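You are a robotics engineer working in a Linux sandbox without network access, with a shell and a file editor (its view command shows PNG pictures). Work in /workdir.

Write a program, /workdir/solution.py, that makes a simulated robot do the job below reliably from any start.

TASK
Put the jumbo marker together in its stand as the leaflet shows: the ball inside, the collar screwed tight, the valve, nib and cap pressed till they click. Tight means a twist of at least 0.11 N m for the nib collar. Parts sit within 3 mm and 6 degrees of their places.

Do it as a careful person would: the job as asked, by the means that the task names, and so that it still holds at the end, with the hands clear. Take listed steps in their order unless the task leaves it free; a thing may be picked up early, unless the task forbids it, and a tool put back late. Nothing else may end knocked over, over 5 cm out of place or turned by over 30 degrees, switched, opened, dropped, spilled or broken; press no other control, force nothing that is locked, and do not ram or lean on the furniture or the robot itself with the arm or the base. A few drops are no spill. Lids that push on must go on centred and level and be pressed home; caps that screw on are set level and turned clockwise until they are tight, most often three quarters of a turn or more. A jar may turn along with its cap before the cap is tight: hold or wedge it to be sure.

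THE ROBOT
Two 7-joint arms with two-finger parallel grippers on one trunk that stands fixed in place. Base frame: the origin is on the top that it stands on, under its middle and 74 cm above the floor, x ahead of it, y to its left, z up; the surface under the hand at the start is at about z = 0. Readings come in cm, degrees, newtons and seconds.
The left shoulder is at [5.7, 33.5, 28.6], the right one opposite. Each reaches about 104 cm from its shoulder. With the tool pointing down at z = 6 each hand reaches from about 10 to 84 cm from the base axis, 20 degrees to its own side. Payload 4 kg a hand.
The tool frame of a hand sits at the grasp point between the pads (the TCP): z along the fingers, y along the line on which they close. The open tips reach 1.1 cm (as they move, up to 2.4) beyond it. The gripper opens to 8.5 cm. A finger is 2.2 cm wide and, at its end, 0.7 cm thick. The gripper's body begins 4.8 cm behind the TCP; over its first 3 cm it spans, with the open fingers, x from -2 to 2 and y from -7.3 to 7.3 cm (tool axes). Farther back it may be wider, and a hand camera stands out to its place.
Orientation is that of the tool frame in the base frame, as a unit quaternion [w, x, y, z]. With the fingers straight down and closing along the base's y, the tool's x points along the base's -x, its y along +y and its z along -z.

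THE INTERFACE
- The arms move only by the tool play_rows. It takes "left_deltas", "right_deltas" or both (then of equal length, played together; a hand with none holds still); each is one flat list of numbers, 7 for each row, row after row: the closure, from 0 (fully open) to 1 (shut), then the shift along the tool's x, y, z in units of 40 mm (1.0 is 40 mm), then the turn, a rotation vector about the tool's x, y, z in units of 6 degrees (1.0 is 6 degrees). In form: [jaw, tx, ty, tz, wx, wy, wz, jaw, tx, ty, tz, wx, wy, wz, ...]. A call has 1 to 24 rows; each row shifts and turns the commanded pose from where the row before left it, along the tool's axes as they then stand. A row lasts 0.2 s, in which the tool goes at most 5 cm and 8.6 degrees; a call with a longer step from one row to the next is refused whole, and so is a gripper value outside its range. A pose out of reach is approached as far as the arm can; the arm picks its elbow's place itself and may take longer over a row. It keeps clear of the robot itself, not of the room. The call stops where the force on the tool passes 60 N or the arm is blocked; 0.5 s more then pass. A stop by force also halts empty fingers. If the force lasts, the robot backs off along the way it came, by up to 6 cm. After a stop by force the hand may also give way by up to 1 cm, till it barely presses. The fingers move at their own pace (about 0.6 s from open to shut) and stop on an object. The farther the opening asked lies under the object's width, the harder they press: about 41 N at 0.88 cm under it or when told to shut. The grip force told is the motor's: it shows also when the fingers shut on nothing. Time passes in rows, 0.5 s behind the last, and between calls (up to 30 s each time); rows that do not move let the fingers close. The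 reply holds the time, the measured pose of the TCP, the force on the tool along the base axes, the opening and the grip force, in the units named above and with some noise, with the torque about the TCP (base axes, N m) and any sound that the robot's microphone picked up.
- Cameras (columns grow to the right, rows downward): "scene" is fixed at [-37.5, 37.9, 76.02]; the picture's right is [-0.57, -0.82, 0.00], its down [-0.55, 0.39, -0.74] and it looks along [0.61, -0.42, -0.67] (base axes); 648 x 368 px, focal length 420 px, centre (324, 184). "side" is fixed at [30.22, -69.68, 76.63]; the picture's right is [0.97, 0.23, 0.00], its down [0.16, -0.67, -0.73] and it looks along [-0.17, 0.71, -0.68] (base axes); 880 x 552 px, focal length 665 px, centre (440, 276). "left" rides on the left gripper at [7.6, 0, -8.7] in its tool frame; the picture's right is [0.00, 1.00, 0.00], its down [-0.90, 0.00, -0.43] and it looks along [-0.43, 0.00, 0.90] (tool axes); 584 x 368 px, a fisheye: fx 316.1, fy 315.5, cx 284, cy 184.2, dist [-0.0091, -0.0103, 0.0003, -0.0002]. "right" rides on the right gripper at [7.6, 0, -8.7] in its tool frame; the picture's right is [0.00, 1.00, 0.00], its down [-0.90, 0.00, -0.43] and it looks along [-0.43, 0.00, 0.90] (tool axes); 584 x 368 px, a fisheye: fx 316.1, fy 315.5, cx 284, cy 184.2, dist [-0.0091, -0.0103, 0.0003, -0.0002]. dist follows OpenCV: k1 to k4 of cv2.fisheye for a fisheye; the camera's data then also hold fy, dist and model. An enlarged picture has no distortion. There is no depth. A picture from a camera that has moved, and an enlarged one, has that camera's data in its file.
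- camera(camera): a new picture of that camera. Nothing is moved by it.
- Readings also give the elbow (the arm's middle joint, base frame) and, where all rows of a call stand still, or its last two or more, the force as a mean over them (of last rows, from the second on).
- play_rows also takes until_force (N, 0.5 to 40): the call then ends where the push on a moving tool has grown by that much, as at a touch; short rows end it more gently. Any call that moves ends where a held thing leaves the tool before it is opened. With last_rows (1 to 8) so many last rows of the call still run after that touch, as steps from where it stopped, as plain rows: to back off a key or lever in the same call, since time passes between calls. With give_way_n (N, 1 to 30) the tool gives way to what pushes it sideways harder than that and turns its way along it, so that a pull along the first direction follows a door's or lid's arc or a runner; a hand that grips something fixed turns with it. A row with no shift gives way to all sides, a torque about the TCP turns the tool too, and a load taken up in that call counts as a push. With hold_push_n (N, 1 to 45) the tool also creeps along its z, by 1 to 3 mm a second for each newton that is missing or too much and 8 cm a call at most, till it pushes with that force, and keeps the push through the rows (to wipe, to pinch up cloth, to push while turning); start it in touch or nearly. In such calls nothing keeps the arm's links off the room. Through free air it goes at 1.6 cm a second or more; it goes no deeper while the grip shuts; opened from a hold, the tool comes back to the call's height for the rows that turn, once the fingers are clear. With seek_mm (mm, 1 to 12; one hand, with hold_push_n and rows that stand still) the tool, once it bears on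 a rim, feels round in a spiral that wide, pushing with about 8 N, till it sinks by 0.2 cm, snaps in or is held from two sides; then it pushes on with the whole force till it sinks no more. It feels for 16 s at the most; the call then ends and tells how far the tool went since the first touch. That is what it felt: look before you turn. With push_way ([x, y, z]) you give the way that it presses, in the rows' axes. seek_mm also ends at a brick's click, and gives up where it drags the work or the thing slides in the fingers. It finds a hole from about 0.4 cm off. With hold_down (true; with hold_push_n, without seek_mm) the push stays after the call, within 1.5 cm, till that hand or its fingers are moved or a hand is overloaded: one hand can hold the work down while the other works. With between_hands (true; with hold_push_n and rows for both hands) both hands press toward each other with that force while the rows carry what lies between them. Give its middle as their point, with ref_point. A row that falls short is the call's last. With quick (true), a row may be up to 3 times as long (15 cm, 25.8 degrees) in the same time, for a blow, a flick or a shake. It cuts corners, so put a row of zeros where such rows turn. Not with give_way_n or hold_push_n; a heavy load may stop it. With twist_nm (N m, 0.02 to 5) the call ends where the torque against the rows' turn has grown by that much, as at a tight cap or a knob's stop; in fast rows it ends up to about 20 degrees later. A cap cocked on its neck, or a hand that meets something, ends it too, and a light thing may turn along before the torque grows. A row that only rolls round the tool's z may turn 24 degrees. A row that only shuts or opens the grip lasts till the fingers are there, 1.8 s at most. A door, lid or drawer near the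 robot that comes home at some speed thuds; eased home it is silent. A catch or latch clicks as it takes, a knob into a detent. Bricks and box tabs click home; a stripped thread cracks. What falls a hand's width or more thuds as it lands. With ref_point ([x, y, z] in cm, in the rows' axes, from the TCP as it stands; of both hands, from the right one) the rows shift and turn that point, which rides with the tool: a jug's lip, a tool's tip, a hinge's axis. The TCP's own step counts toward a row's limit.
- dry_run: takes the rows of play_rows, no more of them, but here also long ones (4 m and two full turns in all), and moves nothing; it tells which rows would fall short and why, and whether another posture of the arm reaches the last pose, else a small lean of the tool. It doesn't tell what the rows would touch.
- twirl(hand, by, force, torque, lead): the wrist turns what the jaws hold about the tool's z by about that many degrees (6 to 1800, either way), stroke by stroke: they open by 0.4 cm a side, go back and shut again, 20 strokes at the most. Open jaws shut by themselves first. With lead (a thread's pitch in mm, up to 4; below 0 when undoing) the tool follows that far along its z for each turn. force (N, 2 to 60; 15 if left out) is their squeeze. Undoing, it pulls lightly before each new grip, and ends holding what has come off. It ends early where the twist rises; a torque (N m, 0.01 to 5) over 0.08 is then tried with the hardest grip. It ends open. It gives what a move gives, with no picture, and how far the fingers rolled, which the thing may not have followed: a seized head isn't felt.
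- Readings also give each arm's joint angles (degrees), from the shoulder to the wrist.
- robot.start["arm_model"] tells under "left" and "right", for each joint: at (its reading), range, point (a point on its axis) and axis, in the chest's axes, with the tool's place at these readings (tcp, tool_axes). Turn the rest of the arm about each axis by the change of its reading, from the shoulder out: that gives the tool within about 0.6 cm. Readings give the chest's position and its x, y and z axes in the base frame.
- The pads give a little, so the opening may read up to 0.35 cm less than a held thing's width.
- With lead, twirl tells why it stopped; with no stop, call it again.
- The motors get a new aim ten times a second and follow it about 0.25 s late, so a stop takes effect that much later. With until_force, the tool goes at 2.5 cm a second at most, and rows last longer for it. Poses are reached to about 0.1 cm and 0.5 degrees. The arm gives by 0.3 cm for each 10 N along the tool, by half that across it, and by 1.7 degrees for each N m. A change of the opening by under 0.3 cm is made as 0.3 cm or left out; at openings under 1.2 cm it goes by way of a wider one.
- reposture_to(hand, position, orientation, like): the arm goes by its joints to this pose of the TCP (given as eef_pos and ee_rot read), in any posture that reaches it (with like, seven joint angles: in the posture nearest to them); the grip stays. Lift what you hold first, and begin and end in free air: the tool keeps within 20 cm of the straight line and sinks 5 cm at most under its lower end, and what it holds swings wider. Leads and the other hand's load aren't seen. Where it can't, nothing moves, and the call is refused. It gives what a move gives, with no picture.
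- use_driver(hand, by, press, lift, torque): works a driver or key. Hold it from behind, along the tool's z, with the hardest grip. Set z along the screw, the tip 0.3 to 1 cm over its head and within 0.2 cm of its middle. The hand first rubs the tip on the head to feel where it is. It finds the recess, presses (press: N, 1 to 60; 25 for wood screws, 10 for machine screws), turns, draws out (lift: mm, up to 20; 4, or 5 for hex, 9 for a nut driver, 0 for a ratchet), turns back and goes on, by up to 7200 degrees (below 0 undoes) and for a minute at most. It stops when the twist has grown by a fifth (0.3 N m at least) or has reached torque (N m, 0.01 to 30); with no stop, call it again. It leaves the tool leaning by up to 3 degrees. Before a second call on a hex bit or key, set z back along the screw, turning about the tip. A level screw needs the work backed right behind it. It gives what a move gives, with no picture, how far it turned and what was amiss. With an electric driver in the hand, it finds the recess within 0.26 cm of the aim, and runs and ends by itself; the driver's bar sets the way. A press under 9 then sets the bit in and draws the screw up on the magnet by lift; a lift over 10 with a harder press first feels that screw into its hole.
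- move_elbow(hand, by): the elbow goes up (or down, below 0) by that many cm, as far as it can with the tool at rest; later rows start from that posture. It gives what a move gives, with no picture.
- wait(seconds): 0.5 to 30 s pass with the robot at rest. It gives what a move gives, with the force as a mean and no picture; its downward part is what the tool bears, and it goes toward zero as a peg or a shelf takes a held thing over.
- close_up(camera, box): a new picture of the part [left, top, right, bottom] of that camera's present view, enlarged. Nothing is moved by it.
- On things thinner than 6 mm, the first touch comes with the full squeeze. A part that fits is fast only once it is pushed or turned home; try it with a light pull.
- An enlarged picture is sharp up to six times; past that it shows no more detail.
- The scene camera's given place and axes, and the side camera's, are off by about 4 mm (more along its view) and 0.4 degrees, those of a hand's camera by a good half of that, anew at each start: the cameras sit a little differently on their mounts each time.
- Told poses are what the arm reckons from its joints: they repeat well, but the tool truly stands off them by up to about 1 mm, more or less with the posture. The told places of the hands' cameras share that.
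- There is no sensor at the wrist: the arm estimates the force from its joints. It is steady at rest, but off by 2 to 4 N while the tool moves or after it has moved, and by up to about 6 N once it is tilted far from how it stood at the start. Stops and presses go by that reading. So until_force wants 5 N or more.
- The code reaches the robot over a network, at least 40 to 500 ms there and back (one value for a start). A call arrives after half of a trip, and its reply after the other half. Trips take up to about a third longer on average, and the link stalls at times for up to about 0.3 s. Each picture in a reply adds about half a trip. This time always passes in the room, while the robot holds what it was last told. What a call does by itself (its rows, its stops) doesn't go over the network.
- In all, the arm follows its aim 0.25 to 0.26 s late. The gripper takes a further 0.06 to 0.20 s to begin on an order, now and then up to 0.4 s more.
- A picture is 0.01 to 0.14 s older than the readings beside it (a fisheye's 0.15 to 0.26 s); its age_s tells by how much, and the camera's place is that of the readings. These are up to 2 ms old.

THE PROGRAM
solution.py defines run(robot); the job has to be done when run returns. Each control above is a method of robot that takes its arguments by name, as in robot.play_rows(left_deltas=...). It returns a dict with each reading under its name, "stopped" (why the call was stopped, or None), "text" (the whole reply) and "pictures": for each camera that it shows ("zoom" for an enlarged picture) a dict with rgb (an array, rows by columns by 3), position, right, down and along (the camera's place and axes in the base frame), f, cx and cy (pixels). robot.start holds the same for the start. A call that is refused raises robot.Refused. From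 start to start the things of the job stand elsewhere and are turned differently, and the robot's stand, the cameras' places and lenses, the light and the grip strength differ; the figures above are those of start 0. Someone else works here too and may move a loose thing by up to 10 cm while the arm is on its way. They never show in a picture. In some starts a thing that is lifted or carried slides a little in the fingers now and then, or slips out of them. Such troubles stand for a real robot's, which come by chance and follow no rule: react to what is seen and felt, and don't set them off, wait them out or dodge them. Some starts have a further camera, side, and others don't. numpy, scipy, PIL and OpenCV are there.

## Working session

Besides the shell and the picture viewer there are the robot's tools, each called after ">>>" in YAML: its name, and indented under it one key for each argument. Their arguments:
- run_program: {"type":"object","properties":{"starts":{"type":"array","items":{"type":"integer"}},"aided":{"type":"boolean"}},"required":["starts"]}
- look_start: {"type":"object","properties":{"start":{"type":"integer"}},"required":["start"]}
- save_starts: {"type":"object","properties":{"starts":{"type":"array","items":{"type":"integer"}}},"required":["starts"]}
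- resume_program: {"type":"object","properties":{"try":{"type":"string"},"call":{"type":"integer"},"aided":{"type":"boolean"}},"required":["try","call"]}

Start 0 reads:
time_s: 0.0
left_eef_pos: [44.31, 31.38, 30.61]
left_ee_rot: [0.0, 0.0, 1.0, 0.0]
left_contact_force: [0.0, 0.0, 0.0]
left_moment: [0.0, 0.0, 0.0]
left_finger_gap: 8.53
left_grip_force: 0.1
left_joint angles: [-28.1, 14.6, -38.7, 93.3, 9.3, 75.4, 168.0]
left_elbow: [14.7, 38.4, 69.41]
right_eef_pos: [45.57, -6.02, 36.63]
right_ee_rot: [0.0, 0.0, 1.0, 0.0]
right_contact_force: [0.0, 0.0, 0.0]
right_moment: [0.0, 0.0, 0.0]
right_finger_gap: 8.53
right_grip_force: 0.0
right_joint angles: [26.4, 23.8, -13.1, 66.1, 5.2, 90.7, 141.7]
right_elbow: [21.3, -25.99, 67.1]
chest position: [-0.02, 0.01, 28.57]
chest axes: [[1.0, 0.0, 0.0], [0.0, 1.0, 0.0], [0.0, 0.0, 1.0]]
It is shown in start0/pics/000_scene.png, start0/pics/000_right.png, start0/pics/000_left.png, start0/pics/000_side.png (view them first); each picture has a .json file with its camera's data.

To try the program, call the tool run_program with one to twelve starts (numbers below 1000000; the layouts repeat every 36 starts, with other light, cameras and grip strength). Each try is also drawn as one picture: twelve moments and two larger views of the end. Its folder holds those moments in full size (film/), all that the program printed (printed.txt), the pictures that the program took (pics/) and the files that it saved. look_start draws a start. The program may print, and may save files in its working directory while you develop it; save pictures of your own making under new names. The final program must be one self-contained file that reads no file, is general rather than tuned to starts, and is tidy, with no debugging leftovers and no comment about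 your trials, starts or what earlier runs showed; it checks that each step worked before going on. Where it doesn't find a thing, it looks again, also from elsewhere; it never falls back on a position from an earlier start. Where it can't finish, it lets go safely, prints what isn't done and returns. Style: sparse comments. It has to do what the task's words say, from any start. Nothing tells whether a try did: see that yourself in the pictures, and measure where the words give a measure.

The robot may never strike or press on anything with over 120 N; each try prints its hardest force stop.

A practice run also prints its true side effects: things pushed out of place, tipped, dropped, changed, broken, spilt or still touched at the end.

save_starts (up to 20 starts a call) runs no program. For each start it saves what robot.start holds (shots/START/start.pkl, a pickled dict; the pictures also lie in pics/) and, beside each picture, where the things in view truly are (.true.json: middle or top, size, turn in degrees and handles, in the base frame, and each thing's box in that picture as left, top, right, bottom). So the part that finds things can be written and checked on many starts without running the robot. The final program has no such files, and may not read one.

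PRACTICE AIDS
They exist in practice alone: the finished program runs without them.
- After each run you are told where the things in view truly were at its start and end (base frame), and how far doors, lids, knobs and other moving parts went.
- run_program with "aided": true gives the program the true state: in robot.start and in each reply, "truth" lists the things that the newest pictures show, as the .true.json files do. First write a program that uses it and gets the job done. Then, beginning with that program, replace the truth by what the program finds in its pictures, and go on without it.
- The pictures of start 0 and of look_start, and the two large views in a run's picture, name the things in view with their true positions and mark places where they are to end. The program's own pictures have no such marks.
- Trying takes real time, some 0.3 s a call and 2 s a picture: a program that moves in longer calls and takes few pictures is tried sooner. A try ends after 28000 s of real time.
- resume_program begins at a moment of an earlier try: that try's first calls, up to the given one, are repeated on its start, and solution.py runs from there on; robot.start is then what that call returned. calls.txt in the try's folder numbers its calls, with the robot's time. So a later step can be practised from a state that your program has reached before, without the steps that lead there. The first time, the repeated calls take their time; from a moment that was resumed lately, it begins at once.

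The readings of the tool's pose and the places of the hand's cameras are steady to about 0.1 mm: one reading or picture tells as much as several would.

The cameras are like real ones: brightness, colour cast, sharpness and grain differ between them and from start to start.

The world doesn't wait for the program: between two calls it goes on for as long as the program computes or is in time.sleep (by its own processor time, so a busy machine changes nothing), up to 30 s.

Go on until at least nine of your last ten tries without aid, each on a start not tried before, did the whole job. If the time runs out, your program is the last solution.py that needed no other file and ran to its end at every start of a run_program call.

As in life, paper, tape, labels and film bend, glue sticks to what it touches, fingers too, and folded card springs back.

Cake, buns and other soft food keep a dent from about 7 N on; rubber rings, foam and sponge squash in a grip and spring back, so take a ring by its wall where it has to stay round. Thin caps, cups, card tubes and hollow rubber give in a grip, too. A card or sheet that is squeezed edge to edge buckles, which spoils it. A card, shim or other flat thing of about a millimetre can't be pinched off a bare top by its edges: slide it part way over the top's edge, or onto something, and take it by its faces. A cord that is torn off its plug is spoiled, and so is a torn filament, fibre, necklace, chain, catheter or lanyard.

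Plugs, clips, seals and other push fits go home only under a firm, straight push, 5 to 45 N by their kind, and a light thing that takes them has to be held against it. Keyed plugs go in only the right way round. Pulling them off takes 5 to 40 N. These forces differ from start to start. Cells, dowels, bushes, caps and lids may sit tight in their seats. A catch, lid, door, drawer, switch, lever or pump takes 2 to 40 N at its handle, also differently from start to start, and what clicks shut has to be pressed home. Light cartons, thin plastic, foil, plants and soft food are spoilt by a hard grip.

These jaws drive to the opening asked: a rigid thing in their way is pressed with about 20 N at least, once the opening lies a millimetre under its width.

```bash
cd /workdir; ls -laR . | head -50; cat start0/pics/*.json | head -150; nproc; free -g
```

```text
.:
total 16
drwxr-xr-x  4 agent agent 4096 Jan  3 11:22 .
drwxr-xr-x 22 root  root  4096 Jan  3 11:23 ..
drwxr-xr-x  2 agent agent 4096 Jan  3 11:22 pics
drwxr-xr-x  3 agent agent 4096 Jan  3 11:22 start0

./pics:
total 8
drwxr-xr-x 2 agent agent 4096 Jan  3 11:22 .
drwxr-xr-x 4 agent agent 4096 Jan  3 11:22 ..

./start0:
total 12
drwxr-xr-x 3 agent agent 4096 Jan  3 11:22 .
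drwxr-xr-x 4 agent agent 4096 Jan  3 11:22 ..
drwxr-xr-x 2 agent agent 4096 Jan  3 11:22 pics

./start0/pics:
total 1588
drwxr-xr-x 2 agent agent   4096 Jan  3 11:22 .
drwxr-xr-x 3 agent agent   4096 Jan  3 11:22 ..
-rw-r--r-- 1 agent agent    271 Jan  1  1970 000_left.json
-rw-r--r-- 1 agent agent 332975 Jan  1  1970 000_left.png
-rw-r--r-- 1 agent agent    272 Jan  1  1970 000_right.json
-rw-r--r-- 1 agent agent 307513 Jan  1  1970 000_right.png
-rw-r--r-- 1 agent agent    195 Jan  1  1970 000_scene.json
-rw-r--r-- 1 agent agent 400028 Jan  1  1970 000_scene.png
-rw-r--r-- 1 agent agent    195 Jan  1  1970 000_side.json
-rw-r--r-- 1 agent agent 551916 Jan  1  1970 000_side.png
{"position": [36.71, 31.36, 39.42], "right": [0.002, 1.0, -0.0004], "down": [0.9026, -0.0017, 0.4305], "along": [0.4305, -0.0013, -0.9026], "f": 316.1, "cx": 284.0, "cy": 184.2, "fy": 315.5, "dist": [-0.0091, -0.0103, 0.0003, -0.0002], "model": "fisheye", "age_s": 0.226}{"position": [37.96, -6.12, 45.53], "right": [0.0012, 1.0, -0.0001], "down": [0.9024, -0.0012, 0.4309], "along": [0.4309, -0.0006, -0.9024], "f": 316.1, "cx": 284.0, "cy": 184.2, "fy": 315.5, "dist": [-0.0091, -0.0103, 0.0003, -0.0002], "model": "fisheye", "age_s": 0.188}{"position": [-37.5, 37.9, 76.02], "right": [-0.5734, -0.8193, 0.0], "down": [-0.5504, 0.3852, -0.7408], "along": [0.6069, -0.4247, -0.6718], "f": 420.5, "cx": 324.0, "cy": 184.0, "age_s": 0.123}{"position": [30.22, -69.68, 76.63], "right": [0.9732, 0.2299, 0.0], "down": [0.1575, -0.6665, -0.7287], "along": [-0.1676, 0.7092, -0.6849], "f": 664.9, "cx": 440.0, "cy": 276.0, "age_s": 0.113}2
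               total        used        free      shared  buff/cache   available
Mem:               3           0           3           0           0           3
Swap:              0           0           0
```

View /workdir/start0/pics/000_scene.png

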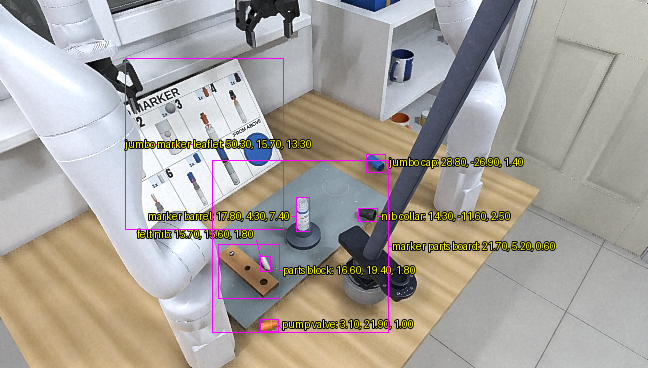

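View /workdir/start0/pics/000_right.png

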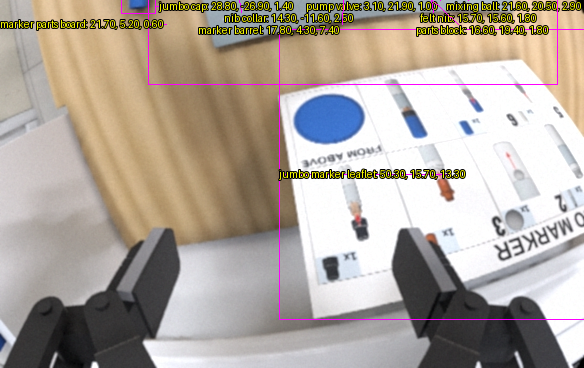

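View /workdir/start0/pics/000_left.png

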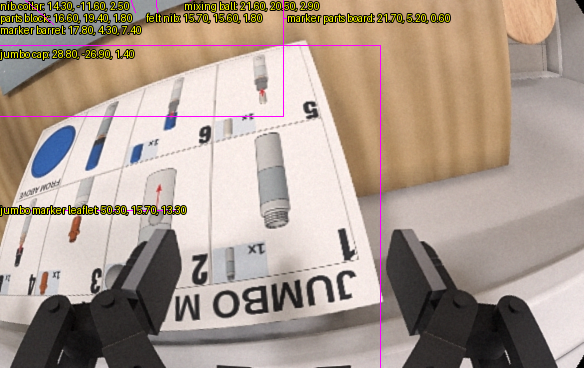

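View /workdir/start0/pics/000_side.png

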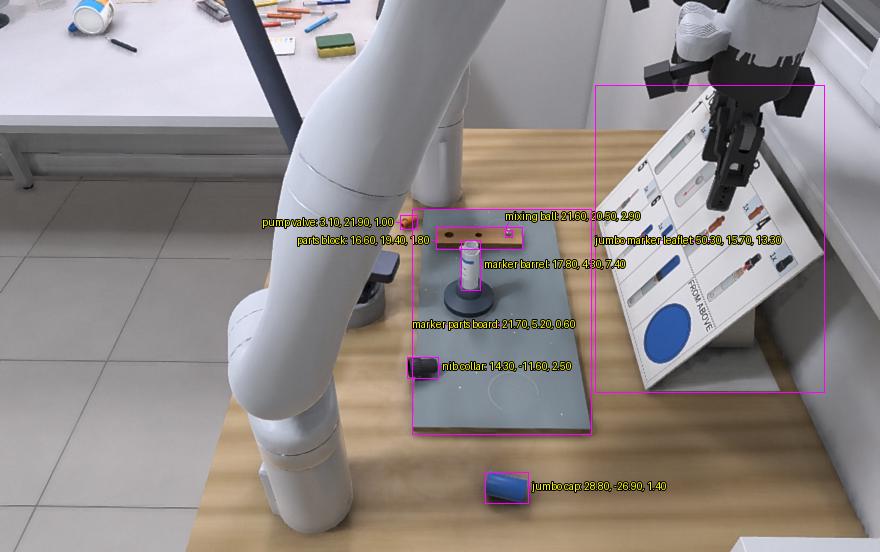

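>>> save_starts:
  starts: [0,1,2,3,4,5,6,7,8,9,10,11,12,13,14,15,16,17,18,19]

```text
shots/0: start.pkl, pics/000_scene.true.json, pics/000_right.true.json, pics/000_left.true.json, pics/000_side.true.json
shots/1: start.pkl, pics/000_scene.true.json, pics/000_right.true.json, pics/000_left.true.json, pics/000_side.true.json
shots/2: start.pkl, pics/000_scene.true.json, pics/000_right.true.json, pics/000_left.true.json, pics/000_side.true.json
shots/3: start.pkl, pics/000_scene.true.json, pics/000_right.true.json, pics/000_left.true.json, pics/000_side.true.json
shots/4: start.pkl, pics/000_scene.true.json, pics/000_right.true.json, pics/000_left.true.json, pics/000_side.true.json
shots/5: start.pkl, pics/000_scene.true.json, pics/000_right.true.json, pics/000_left.true.json, pics/000_side.true.json
shots/6: start.pkl, pics/000_scene.true.json, pics/000_right.true.json, pics/000_left.true.json, pics/000_side.true.json
shots/7: start.pkl, pics/000_scene.true.json, pics/000_right.true.json, pics/000_left.true.json, pics/000_side.true.json
shots/8: start.pkl, pics/000_scene.true.json, pics/000_right.true.json, pics/000_left.true.json, pics/000_side.true.json
shots/9: start.pkl, pics/000_scene.true.json, pics/000_right.true.json, pics/000_left.true.json, pics/000_side.true.json
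shots/10: start.pkl, pics/000_scene.true.json, pics/000_right.true.json, pics/000_left.true.json, pics/000_side.true.json
shots/11: start.pkl, pics/000_scene.true.json, pics/000_right.true.json, pics/000_left.true.json, pics/000_side.true.json
shots/12: start.pkl, pics/000_scene.true.json, pics/000_right.true.json, pics/000_left.true.json, pics/000_side.true.json
shots/13: start.pkl, pics/000_scene.true.json, pics/000_right.true.json, pics/000_left.true.json, pics/000_side.true.json
shots/14: start.pkl, pics/000_scene.true.json, pics/000_right.true.json, pics/000_left.true.json, pics/000_side.true.json
shots/15: start.pkl, pics/000_scene.true.json, pics/000_right.true.json, pics/000_left.true.json, pics/000_side.true.json
shots/16: start.pkl, pics/000_scene.true.json, pics/000_right.true.json, pics/000_left.true.json, pics/000_side.true.json
shots/17: start.pkl, pics/000_scene.true.json, pics/000_right.true.json, pics/000_left.true.json, pics/000_side.true.json
shots/18: start.pkl, pics/000_scene.true.json, pics/000_right.true.json, pics/000_left.true.json, pics/000_side.true.json
shots/19: start.pkl, pics/000_scene.true.json, pics/000_right.true.json, pics/000_left.true.json, pics/000_side.true.json
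```

>>> save_starts:
  starts: [20,21,22,23,24,25,26,27,28,29,30,31,32,33,34,35,36,37,72,73]

```text
shots/20: start.pkl, pics/000_scene.true.json, pics/000_right.true.json, pics/000_left.true.json, pics/000_side.true.json
shots/21: start.pkl, pics/000_scene.true.json, pics/000_right.true.json, pics/000_left.true.json, pics/000_side.true.json
shots/22: start.pkl, pics/000_scene.true.json, pics/000_right.true.json, pics/000_left.true.json, pics/000_side.true.json
shots/23: start.pkl, pics/000_scene.true.json, pics/000_right.true.json, pics/000_left.true.json, pics/000_side.true.json
shots/24: start.pkl, pics/000_scene.true.json, pics/000_right.true.json, pics/000_left.true.json, pics/000_side.true.json
shots/25: start.pkl, pics/000_scene.true.json, pics/000_right.true.json, pics/000_left.true.json, pics/000_side.true.json
shots/26: start.pkl, pics/000_scene.true.json, pics/000_right.true.json, pics/000_left.true.json, pics/000_side.true.json
shots/27: start.pkl, pics/000_scene.true.json, pics/000_right.true.json, pics/000_left.true.json, pics/000_side.true.json
shots/28: start.pkl, pics/000_scene.true.json, pics/000_right.true.json, pics/000_left.true.json, pics/000_side.true.json
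shots/29: start.pkl, pics/000_scene.true.json, pics/000_right.true.json, pics/000_left.true.json, pics/000_side.true.json
shots/30: start.pkl, pics/000_scene.true.json, pics/000_right.true.json, pics/000_left.true.json, pics/000_side.true.json
shots/31: start.pkl, pics/000_scene.true.json, pics/000_right.true.json, pics/000_left.true.json, pics/000_side.true.json
shots/32: start.pkl, pics/000_scene.true.json, pics/000_right.true.json, pics/000_left.true.json, pics/000_side.true.json
shots/33: start.pkl, pics/000_scene.true.json, pics/000_right.true.json, pics/000_left.true.json, pics/000_side.true.json
shots/34: start.pkl, pics/000_scene.true.json, pics/000_right.true.json, pics/000_left.true.json, pics/000_side.true.json
shots/35: start.pkl, pics/000_scene.true.json, pics/000_right.true.json, pics/000_left.true.json, pics/000_side.true.json
shots/36: start.pkl, pics/000_scene.true.json, pics/000_right.true.json, pics/000_left.true.json, pics/000_side.true.json
shots/37: start.pkl, pics/000_scene.true.json, pics/000_right.true.json, pics/000_left.true.json, pics/000_side.true.json
shots/72: start.pkl, pics/000_scene.true.json, pics/000_right.true.json, pics/000_left.true.json, pics/000_side.true.json
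shots/73: start.pkl, pics/000_scene.true.json, pics/000_right.true.json, pics/000_left.true.json, pics/000_side.true.json
```

```bash
cd /workdir; ls shots/0 shots/0/pics; cat shots/0/pics/000_side.true.json; echo; python3 -c "
import pickle,pprint
d=pickle.load(open('shots/0/start.pkl','rb'))
for k,v in d.items():
    if k=='pictures':
        for c,p in v.items(): print(c,{a:(b if a!='rgb' else b.shape) for a,b in p.items()})
    else: print(k,v)
"
```

```text
shots/0:
pics
start.pkl

shots/0/pics:
000_left.json
000_left.png
000_left.true.json
000_right.json
000_right.png
000_right.true.json
000_scene.json
000_scene.png
000_scene.true.json
000_side.json
000_side.png
000_side.true.json
{"time_s": 0.0, "things": [{"name": "mixing ball", "centre": [21.6, 20.5, 2.9], "size": [1.2, 1.2, 1.2], "yaw": -78.0, "tilt": 0, "foot_top_z": [2.3, 3.5], "box": [505, 230, 512, 237]}, {"name": "pump valve", "centre": [3.1, 21.9, 1.0], "size": [2.0, 2.0, 3.4], "yaw": -25.0, "tilt": 83, "foot_top_z": [-0.4, 2.3], "box": [400, 215, 417, 229]}, {"name": "nib collar", "centre": [14.3, -11.6, 2.5], "size": [2.8, 2.8, 4.0], "yaw": 82.0, "tilt": 99, "foot_top_z": [0.6, 4.5], "box": [407, 357, 438, 378]}, {"name": "felt nib", "centre": [15.7, 15.6, 1.8], "size": [1.2, 1.2, 3.6], "yaw": -98.0, "tilt": 90, "foot_top_z": [1.1, 2.5]}, {"name": "jumbo cap", "centre": [28.8, -26.9, 1.4], "size": [2.8, 2.8, 4.9], "yaw": 89.0, "tilt": 90, "foot_top_z": [-0.5, 3.3], "box": [485, 472, 528, 503]}, {"name": "jumbo marker leaflet", "centre": [50.3, 15.7, 13.3], "size": [42.0, 19.3, 26.5], "yaw": -77.0, "tilt": 0, "foot_top_z": [0.0, 26.5], "box": [595, 85, 824, 392]}, {"name": "parts block", "centre": [16.6, 19.4, 1.8], "size": [4.4, 15.0, 1.2], "yaw": -78.0, "tilt": 0, "foot_top_z": [1.2, 2.4], "box": [436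, 227, 522, 249]}, {"name": "marker barrel", "centre": [17.8, 4.3, 7.4], "size": [2.6, 2.6, 11.2], "yaw": -78.0, "tilt": 0, "foot_top_z": [1.8, 13.0], "box": [461, 240, 480, 290]}, {"name": "marker parts board", "centre": [21.7, 5.2, 0.6], "size": [48.0, 24.0, 1.2], "yaw": -78.0, "tilt": 0, "foot_top_z": [0.0, 1.2], "box": [412, 209, 591, 434]}]}
stopped None
text time_s: 0.0
left_eef_pos: [44.31, 31.38, 30.61]
left_ee_rot: [0.0, 0.0, 1.0, 0.0]
left_contact_force: [0.0, 0.0, 0.0]
left_moment: [0.0, 0.0, 0.0]
left_finger_gap: 8.53
left_grip_force: 0.1
left_joint angles: [-28.1, 14.6, -38.7, 93.3, 9.3, 75.4, 168.0]
left_elbow: [14.7, 38.4, 69.41]
right_eef_pos: [45.57, -6.02, 36.63]
right_ee_rot: [0.0, 0.0, 1.0, 0.0]
right_contact_force: [0.0, 0.0, 0.0]
right_moment: [0.0, 0.0, 0.0]
right_finger_gap: 8.53
right_grip_force: 0.0
right_joint angles: [26.4, 23.8, -13.1, 66.1, 5.2, 90.7, 141.7]
right_elbow: [21.3, -25.99, 67.1]
chest position: [-0.02, 0.01, 28.57]
chest axes: [[1.0, 0.0, 0.0], [0.0, 1.0, 0.0], [0.0, 0.0, 1.0]]
time_s 0.0
left_eef_pos [44.31, 31.38, 30.61]
left_ee_rot [0.0, 0.0, 1.0, 0.0]
left_contact_force [0.0, 0.0, 0.0]
left_moment [0.0, 0.0, 0.0]
left_finger_gap 8.53
left_grip_force 0.1
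left_joint angles [-28.1, 14.6, -38.7, 93.3, 9.3, 75.4, 168.0]
left_elbow [14.7, 38.4, 69.41]
right_eef_pos [45.57, -6.02, 36.63]
right_ee_rot [0.0, 0.0, 1.0, 0.0]
right_contact_force [0.0, 0.0, 0.0]
right_moment [0.0, 0.0, 0.0]
right_finger_gap 8.53
right_grip_force 0.0
right_joint angles [26.4, 23.8, -13.1, 66.1, 5.2, 90.7, 141.7]
right_elbow [21.3, -25.99, 67.1]
chest position [-0.02, 0.01, 28.57]
chest axes [[1.0, 0.0, 0.0], [0.0, 1.0, 0.0], [0.0, 0.0, 1.0]]
scene {'position': array([-37.5 ,  37.9 ,  76.02]), 'right': array([-0.5734, -0.8193,  0.    ]), 'down': array([-0.5504,  0.3852, -0.7408]), 'along': array([ 0.6069, -0.4247, -0.6718]), 'f': 420.5, 'cx': 324.0, 'cy': 184.0, 'age_s': 0.123, 'rgb': (368, 648, 3)}
right {'position': array([37.96, -6.12, 45.53]), 'right': array([ 1.2e-03,  1.0e+00, -1.0e-04]), 'down': array([ 0.9024, -0.0012,  0.4309]), 'along': array([ 4.309e-01, -6.000e-04, -9.024e-01]), 'f': 316.1, 'cx': 284.0, 'cy': 184.2, 'fy': 315.5, 'dist': array([-0.0091, -0.0103,  0.0003, -0.0002]), 'model': 'fisheye', 'age_s': 0.188, 'rgb': (368, 584, 3)}
left {'position': array([36.71, 31.36, 39.42]), 'right': array([ 2.e-03,  1.e+00, -4.e-04]), 'down': array([ 0.9026, -0.0017,  0.4305]), 'along': array([ 0.4305, -0.0013, -0.9026]), 'f': 316.1, 'cx': 284.0, 'cy': 184.2, 'fy': 315.5, 'dist': array([-0.0091, -0.0103,  0.0003, -0.0002]), 'model': 'fisheye', 'age_s': 0.226, 'rgb': (368, 584, 3)}
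side {'position': array([ 30.22, -69.68,  76.63]), 'right': array([0.9732, 0.2299, 0.    ]), 'down': array([ 0.1575, -0.6665, -0.7287]), 'along': array([-0.1676,  0.7092, -0.6849]), 'f': 664.9, 'cx': 440.0, 'cy': 276.0, 'age_s': 0.113, 'rgb': (552, 880, 3)}
arm_model {'left': {'at': [-28.1, 14.59, -38.68, 93.31, 9.35, 75.42, 167.99], 'range': [[-175.0, 175.0], [-126.0, 126.0], [-175.0, 175.0], [2.0, 145.0], [-175.0, 175.0], [-117.0, 117.0], [-175.0, 175.0]], 'point': [[6.0, 33.0, -12.83], [5.75, 33.47, 0.0], [10.12, 36.53, 20.36], [14.69, 38.41, 40.82], [34.31, 33.58, 35.67], [44.33, 31.42, 32.99], [44.32, 31.4, 16.25]], 'axis': [[0.0, 0.0, -1.0], [-0.4711, 0.8821, 0.0], [0.2222, 0.1187, 0.9677], [0.1658, 0.9735, -0.1575], [0.9464, -0.202, -0.2522], [0.2086, 0.978, -0.0003], [-0.0005, -0.0002, -1.0]], 'slides': [False, False, False, False, False, False, False], 'tcp': [44.31, 31.4, 2.04], 'tool_axes': [[-1.0, 0.0005, 0.0005], [0.0005, 1.0, -0.0002], [-0.0005, -0.0002, -1.0]]}, 'right': {'at': [26.36, 23.78, -13.06, 66.06, 5.22, 90.73, 141.71], 'range': [[-175.0, 175.0], [-126.0, 126.0], [-175.0, 175.0], [2.0, 145.0], [-175.0, 175.0], [-117.0, 117.0], [-175.0, 175.0]], 'point': [[6.0, -33.0, -12.83], [6.24, -33.48, 0.0], [14.12, -30.29, 19.26], [21.33, -26.02, 38.57], [37.3, -12.61, 38.88], [45.6, -6.03, 39.01], [45.58, -6.02, 22.26]], 'axis': [[0.0, 0.0, 1.0], [-0.444, 0.896, 0.0], [-0.3613, -0.179, -0.9151], [-0.6179, 0.781, 0.0911], [-0.7849, -0.6195, -0.0123], [-0.6196, 0.7849, 0.0002], [0.0004, 0.0002, 1.0]], 'slides': [False, False, False, False, False, False, False], 'tcp': [45.57, -6.03, 8.06], 'tool_axes': [[-1.0, 0.0, 0.0004], [0.0, 1.0, -0.0002], [-0.0004, -0.0002, -1.0]]}}
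```

```bash
cd /workdir; mkdir -p tools; cat > tools/tab.py <<'E'
import json,glob,pickle,os
for s in sorted(int(x) for x in os.listdir('shots')):
    T={}
    for f in glob.glob(f'shots/{s}/pics/*.true.json'):
        for t in json.load(open(f))['things']: T[t['name']]=t
    d=pickle.load(open(f'shots/{s}/start.pkl','rb'))
    print('==',s,[k for k in d if k in('scene','side','left','right')], d['left_eef_pos'],d['right_eef_pos'],d['chest position'], d['scene']['position'], d['scene']['rgb'].shape, d['left']['rgb'].shape, d['left']['f'])
    for n in sorted(T):
        t=T[n]; print('   %-22s'%n,t['centre'],t['size'],'yaw',t['yaw'],'tilt',t['tilt'])
E
python3 tools/tab.py | head -230
```

```text
Traceback (most recent call last):
  File "/workdir/tools/tab.py", line 7, in <module>
    print('==',s,[k for k in d if k in('scene','side','left','right')], d['left_eef_pos'],d['right_eef_pos'],d['chest position'], d['scene']['position'], d['scene']['rgb'].shape, d['left']['rgb'].shape, d['left']['f'])
                                                                                                                                  ~^^^^^^^^^
KeyError: 'scene'
```

```bash
cd /workdir; cat > tools/tab.py <<'E'
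import json,glob,pickle,os,sys
for s in sorted(int(x) for x in os.listdir('shots')):
    T={}
    for f in glob.glob(f'shots/{s}/pics/*.true.json'):
        for t in json.load(open(f))['things']: T[t['name']]=t
    d=pickle.load(open(f'shots/{s}/start.pkl','rb'))
    P=d['pictures']
    print('==',s,list(P), d['left_eef_pos'],d['right_eef_pos'],d['chest position'], P['scene']['position'], P['scene']['rgb'].shape, P['left']['rgb'].shape, P['left']['f'])
    for n in sorted(T):
        t=T[n]; print('   %-22s'%n,t['centre'],t['size'],'yaw',t['yaw'],'tilt',t['tilt'])
E
python3 tools/tab.py | head -200
```

```text
== 0 ['scene', 'right', 'left', 'side'] [44.31, 31.38, 30.61] [45.57, -6.02, 36.63] [-0.02, 0.01, 28.57] [-37.5   37.9   76.02] (368, 648, 3) (368, 584, 3) 316.1
   felt nib               [15.7, 15.6, 1.8] [1.2, 1.2, 3.6] yaw -98.0 tilt 90
   jumbo cap              [28.8, -26.9, 1.4] [2.8, 2.8, 4.9] yaw 89.0 tilt 90
   jumbo marker leaflet   [50.3, 15.7, 13.3] [42.0, 19.3, 26.5] yaw -77.0 tilt 0
   marker barrel          [17.8, 4.3, 7.4] [2.6, 2.6, 11.2] yaw -78.0 tilt 0
   marker parts board     [21.7, 5.2, 0.6] [48.0, 24.0, 1.2] yaw -78.0 tilt 0
   mixing ball            [21.6, 20.5, 2.9] [1.2, 1.2, 1.2] yaw -78.0 tilt 0
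   nib collar             [14.3, -11.6, 2.5] [2.8, 2.8, 4.0] yaw 82.0 tilt 99
   parts block            [16.6, 19.4, 1.8] [4.4, 15.0, 1.2] yaw -78.0 tilt 0
   pump valve             [3.1, 21.9, 1.0] [2.0, 2.0, 3.4] yaw -25.0 tilt 83
== 1 ['scene', 'right', 'left', 'side'] [37.46, 26.63, 32.17] [37.25, -5.27, 34.44] [-0.01, -0.0, 28.6] [-16.64 -33.58  85.2 ] (368, 648, 3) (368, 584, 3) 316.1
   felt nib               [16.1, 25.8, 1.8] [1.2, 1.2, 3.6] yaw -143.0 tilt 90
   jumbo cap              [22.8, -20.7, 2.6] [2.8, 2.8, 4.9] yaw -106.0 tilt 90
   jumbo marker leaflet   [50.9, 4.1, 13.3] [42.0, 19.3, 26.5] yaw -86.0 tilt 0
   marker barrel          [20.0, 1.5, 7.4] [2.6, 2.6, 11.2] yaw -94.0 tilt 0
   marker parts board     [24.0, 1.2, 0.6] [48.0, 24.0, 1.2] yaw -94.0 tilt 0
   marker stand           [20.0, 1.5, 3.2] [8.0, 8.0, 3.9] yaw -94.0 tilt 0
   mixing ball            [28.2, 16.0, 2.9] [1.2, 1.2, 1.2] yaw -94.0 tilt 0
   nib collar             [9.1, -12.4, 1.3] [2.8, 2.8, 4.0] yaw 134.0 tilt 99
   parts block            [23.0, 16.3, 1.8] [4.4, 15.0, 1.2] yaw -94.0 tilt 0
   pump valve             [24.8, 21.1, 2.1] [2.0, 2.0, 3.4] yaw 124.0 tilt 83
== 2 ['scene', 'right', 'left', 'side'] [36.88, 7.45, 38.87] [44.34, -31.48, 35.22] [-0.0, 0.01, 28.58] [-36.47 -36.35  75.96] (368, 648, 3) (368, 584, 3) 316.1
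   felt nib               [24.8, -3.6, 1.8] [1.2, 1.2, 3.6] yaw -178.0 tilt 90
   gift box               [42.1, -67.6, 36.6] [13.1, 13.1, 11.2] yaw -98.0 tilt 0
   jumbo cap              [20.8, -12.7, 2.6] [2.8, 2.8, 4.9] yaw 63.0 tilt 90
   jumbo marker leaflet   [50.2, -2.4, 13.3] [42.0, 19.3, 26.5] yaw -107.0 tilt 0
   marker barrel          [18.8, -0.2, 7.4] [2.6, 2.6, 11.2] yaw -98.0 tilt 0
   marker parts board     [22.8, -0.7, 0.6] [48.0, 24.0, 1.2] yaw -98.0 tilt 0
   marker stand           [18.8, -0.2, 3.2] [8.0, 8.0, 3.9] yaw -98.0 tilt 0
   mixing ball            [28.0, 13.7, 2.9] [1.2, 1.2, 1.2] yaw -98.0 tilt 0
   nib collar             [13.6, -17.3, 2.5] [2.8, 2.8, 4.0] yaw -109.0 tilt 99
   parts block            [22.9, 14.4, 1.8] [4.4, 15.0, 1.2] yaw -98.0 tilt 0
   pump valve             [19.3, -7.7, 2.1] [2.0, 2.0, 3.4] yaw -150.0 tilt 83Traceback (most recent call last):
  File "/workdir/tools/tab.py", line 10, in <module>
    t=T[n]; print('   %-22s'%n,t['centre'],t['size'],'yaw',t['yaw'],'tilt',t['tilt'])
                                           ~^^^^^^^^
KeyError: 'size'
```

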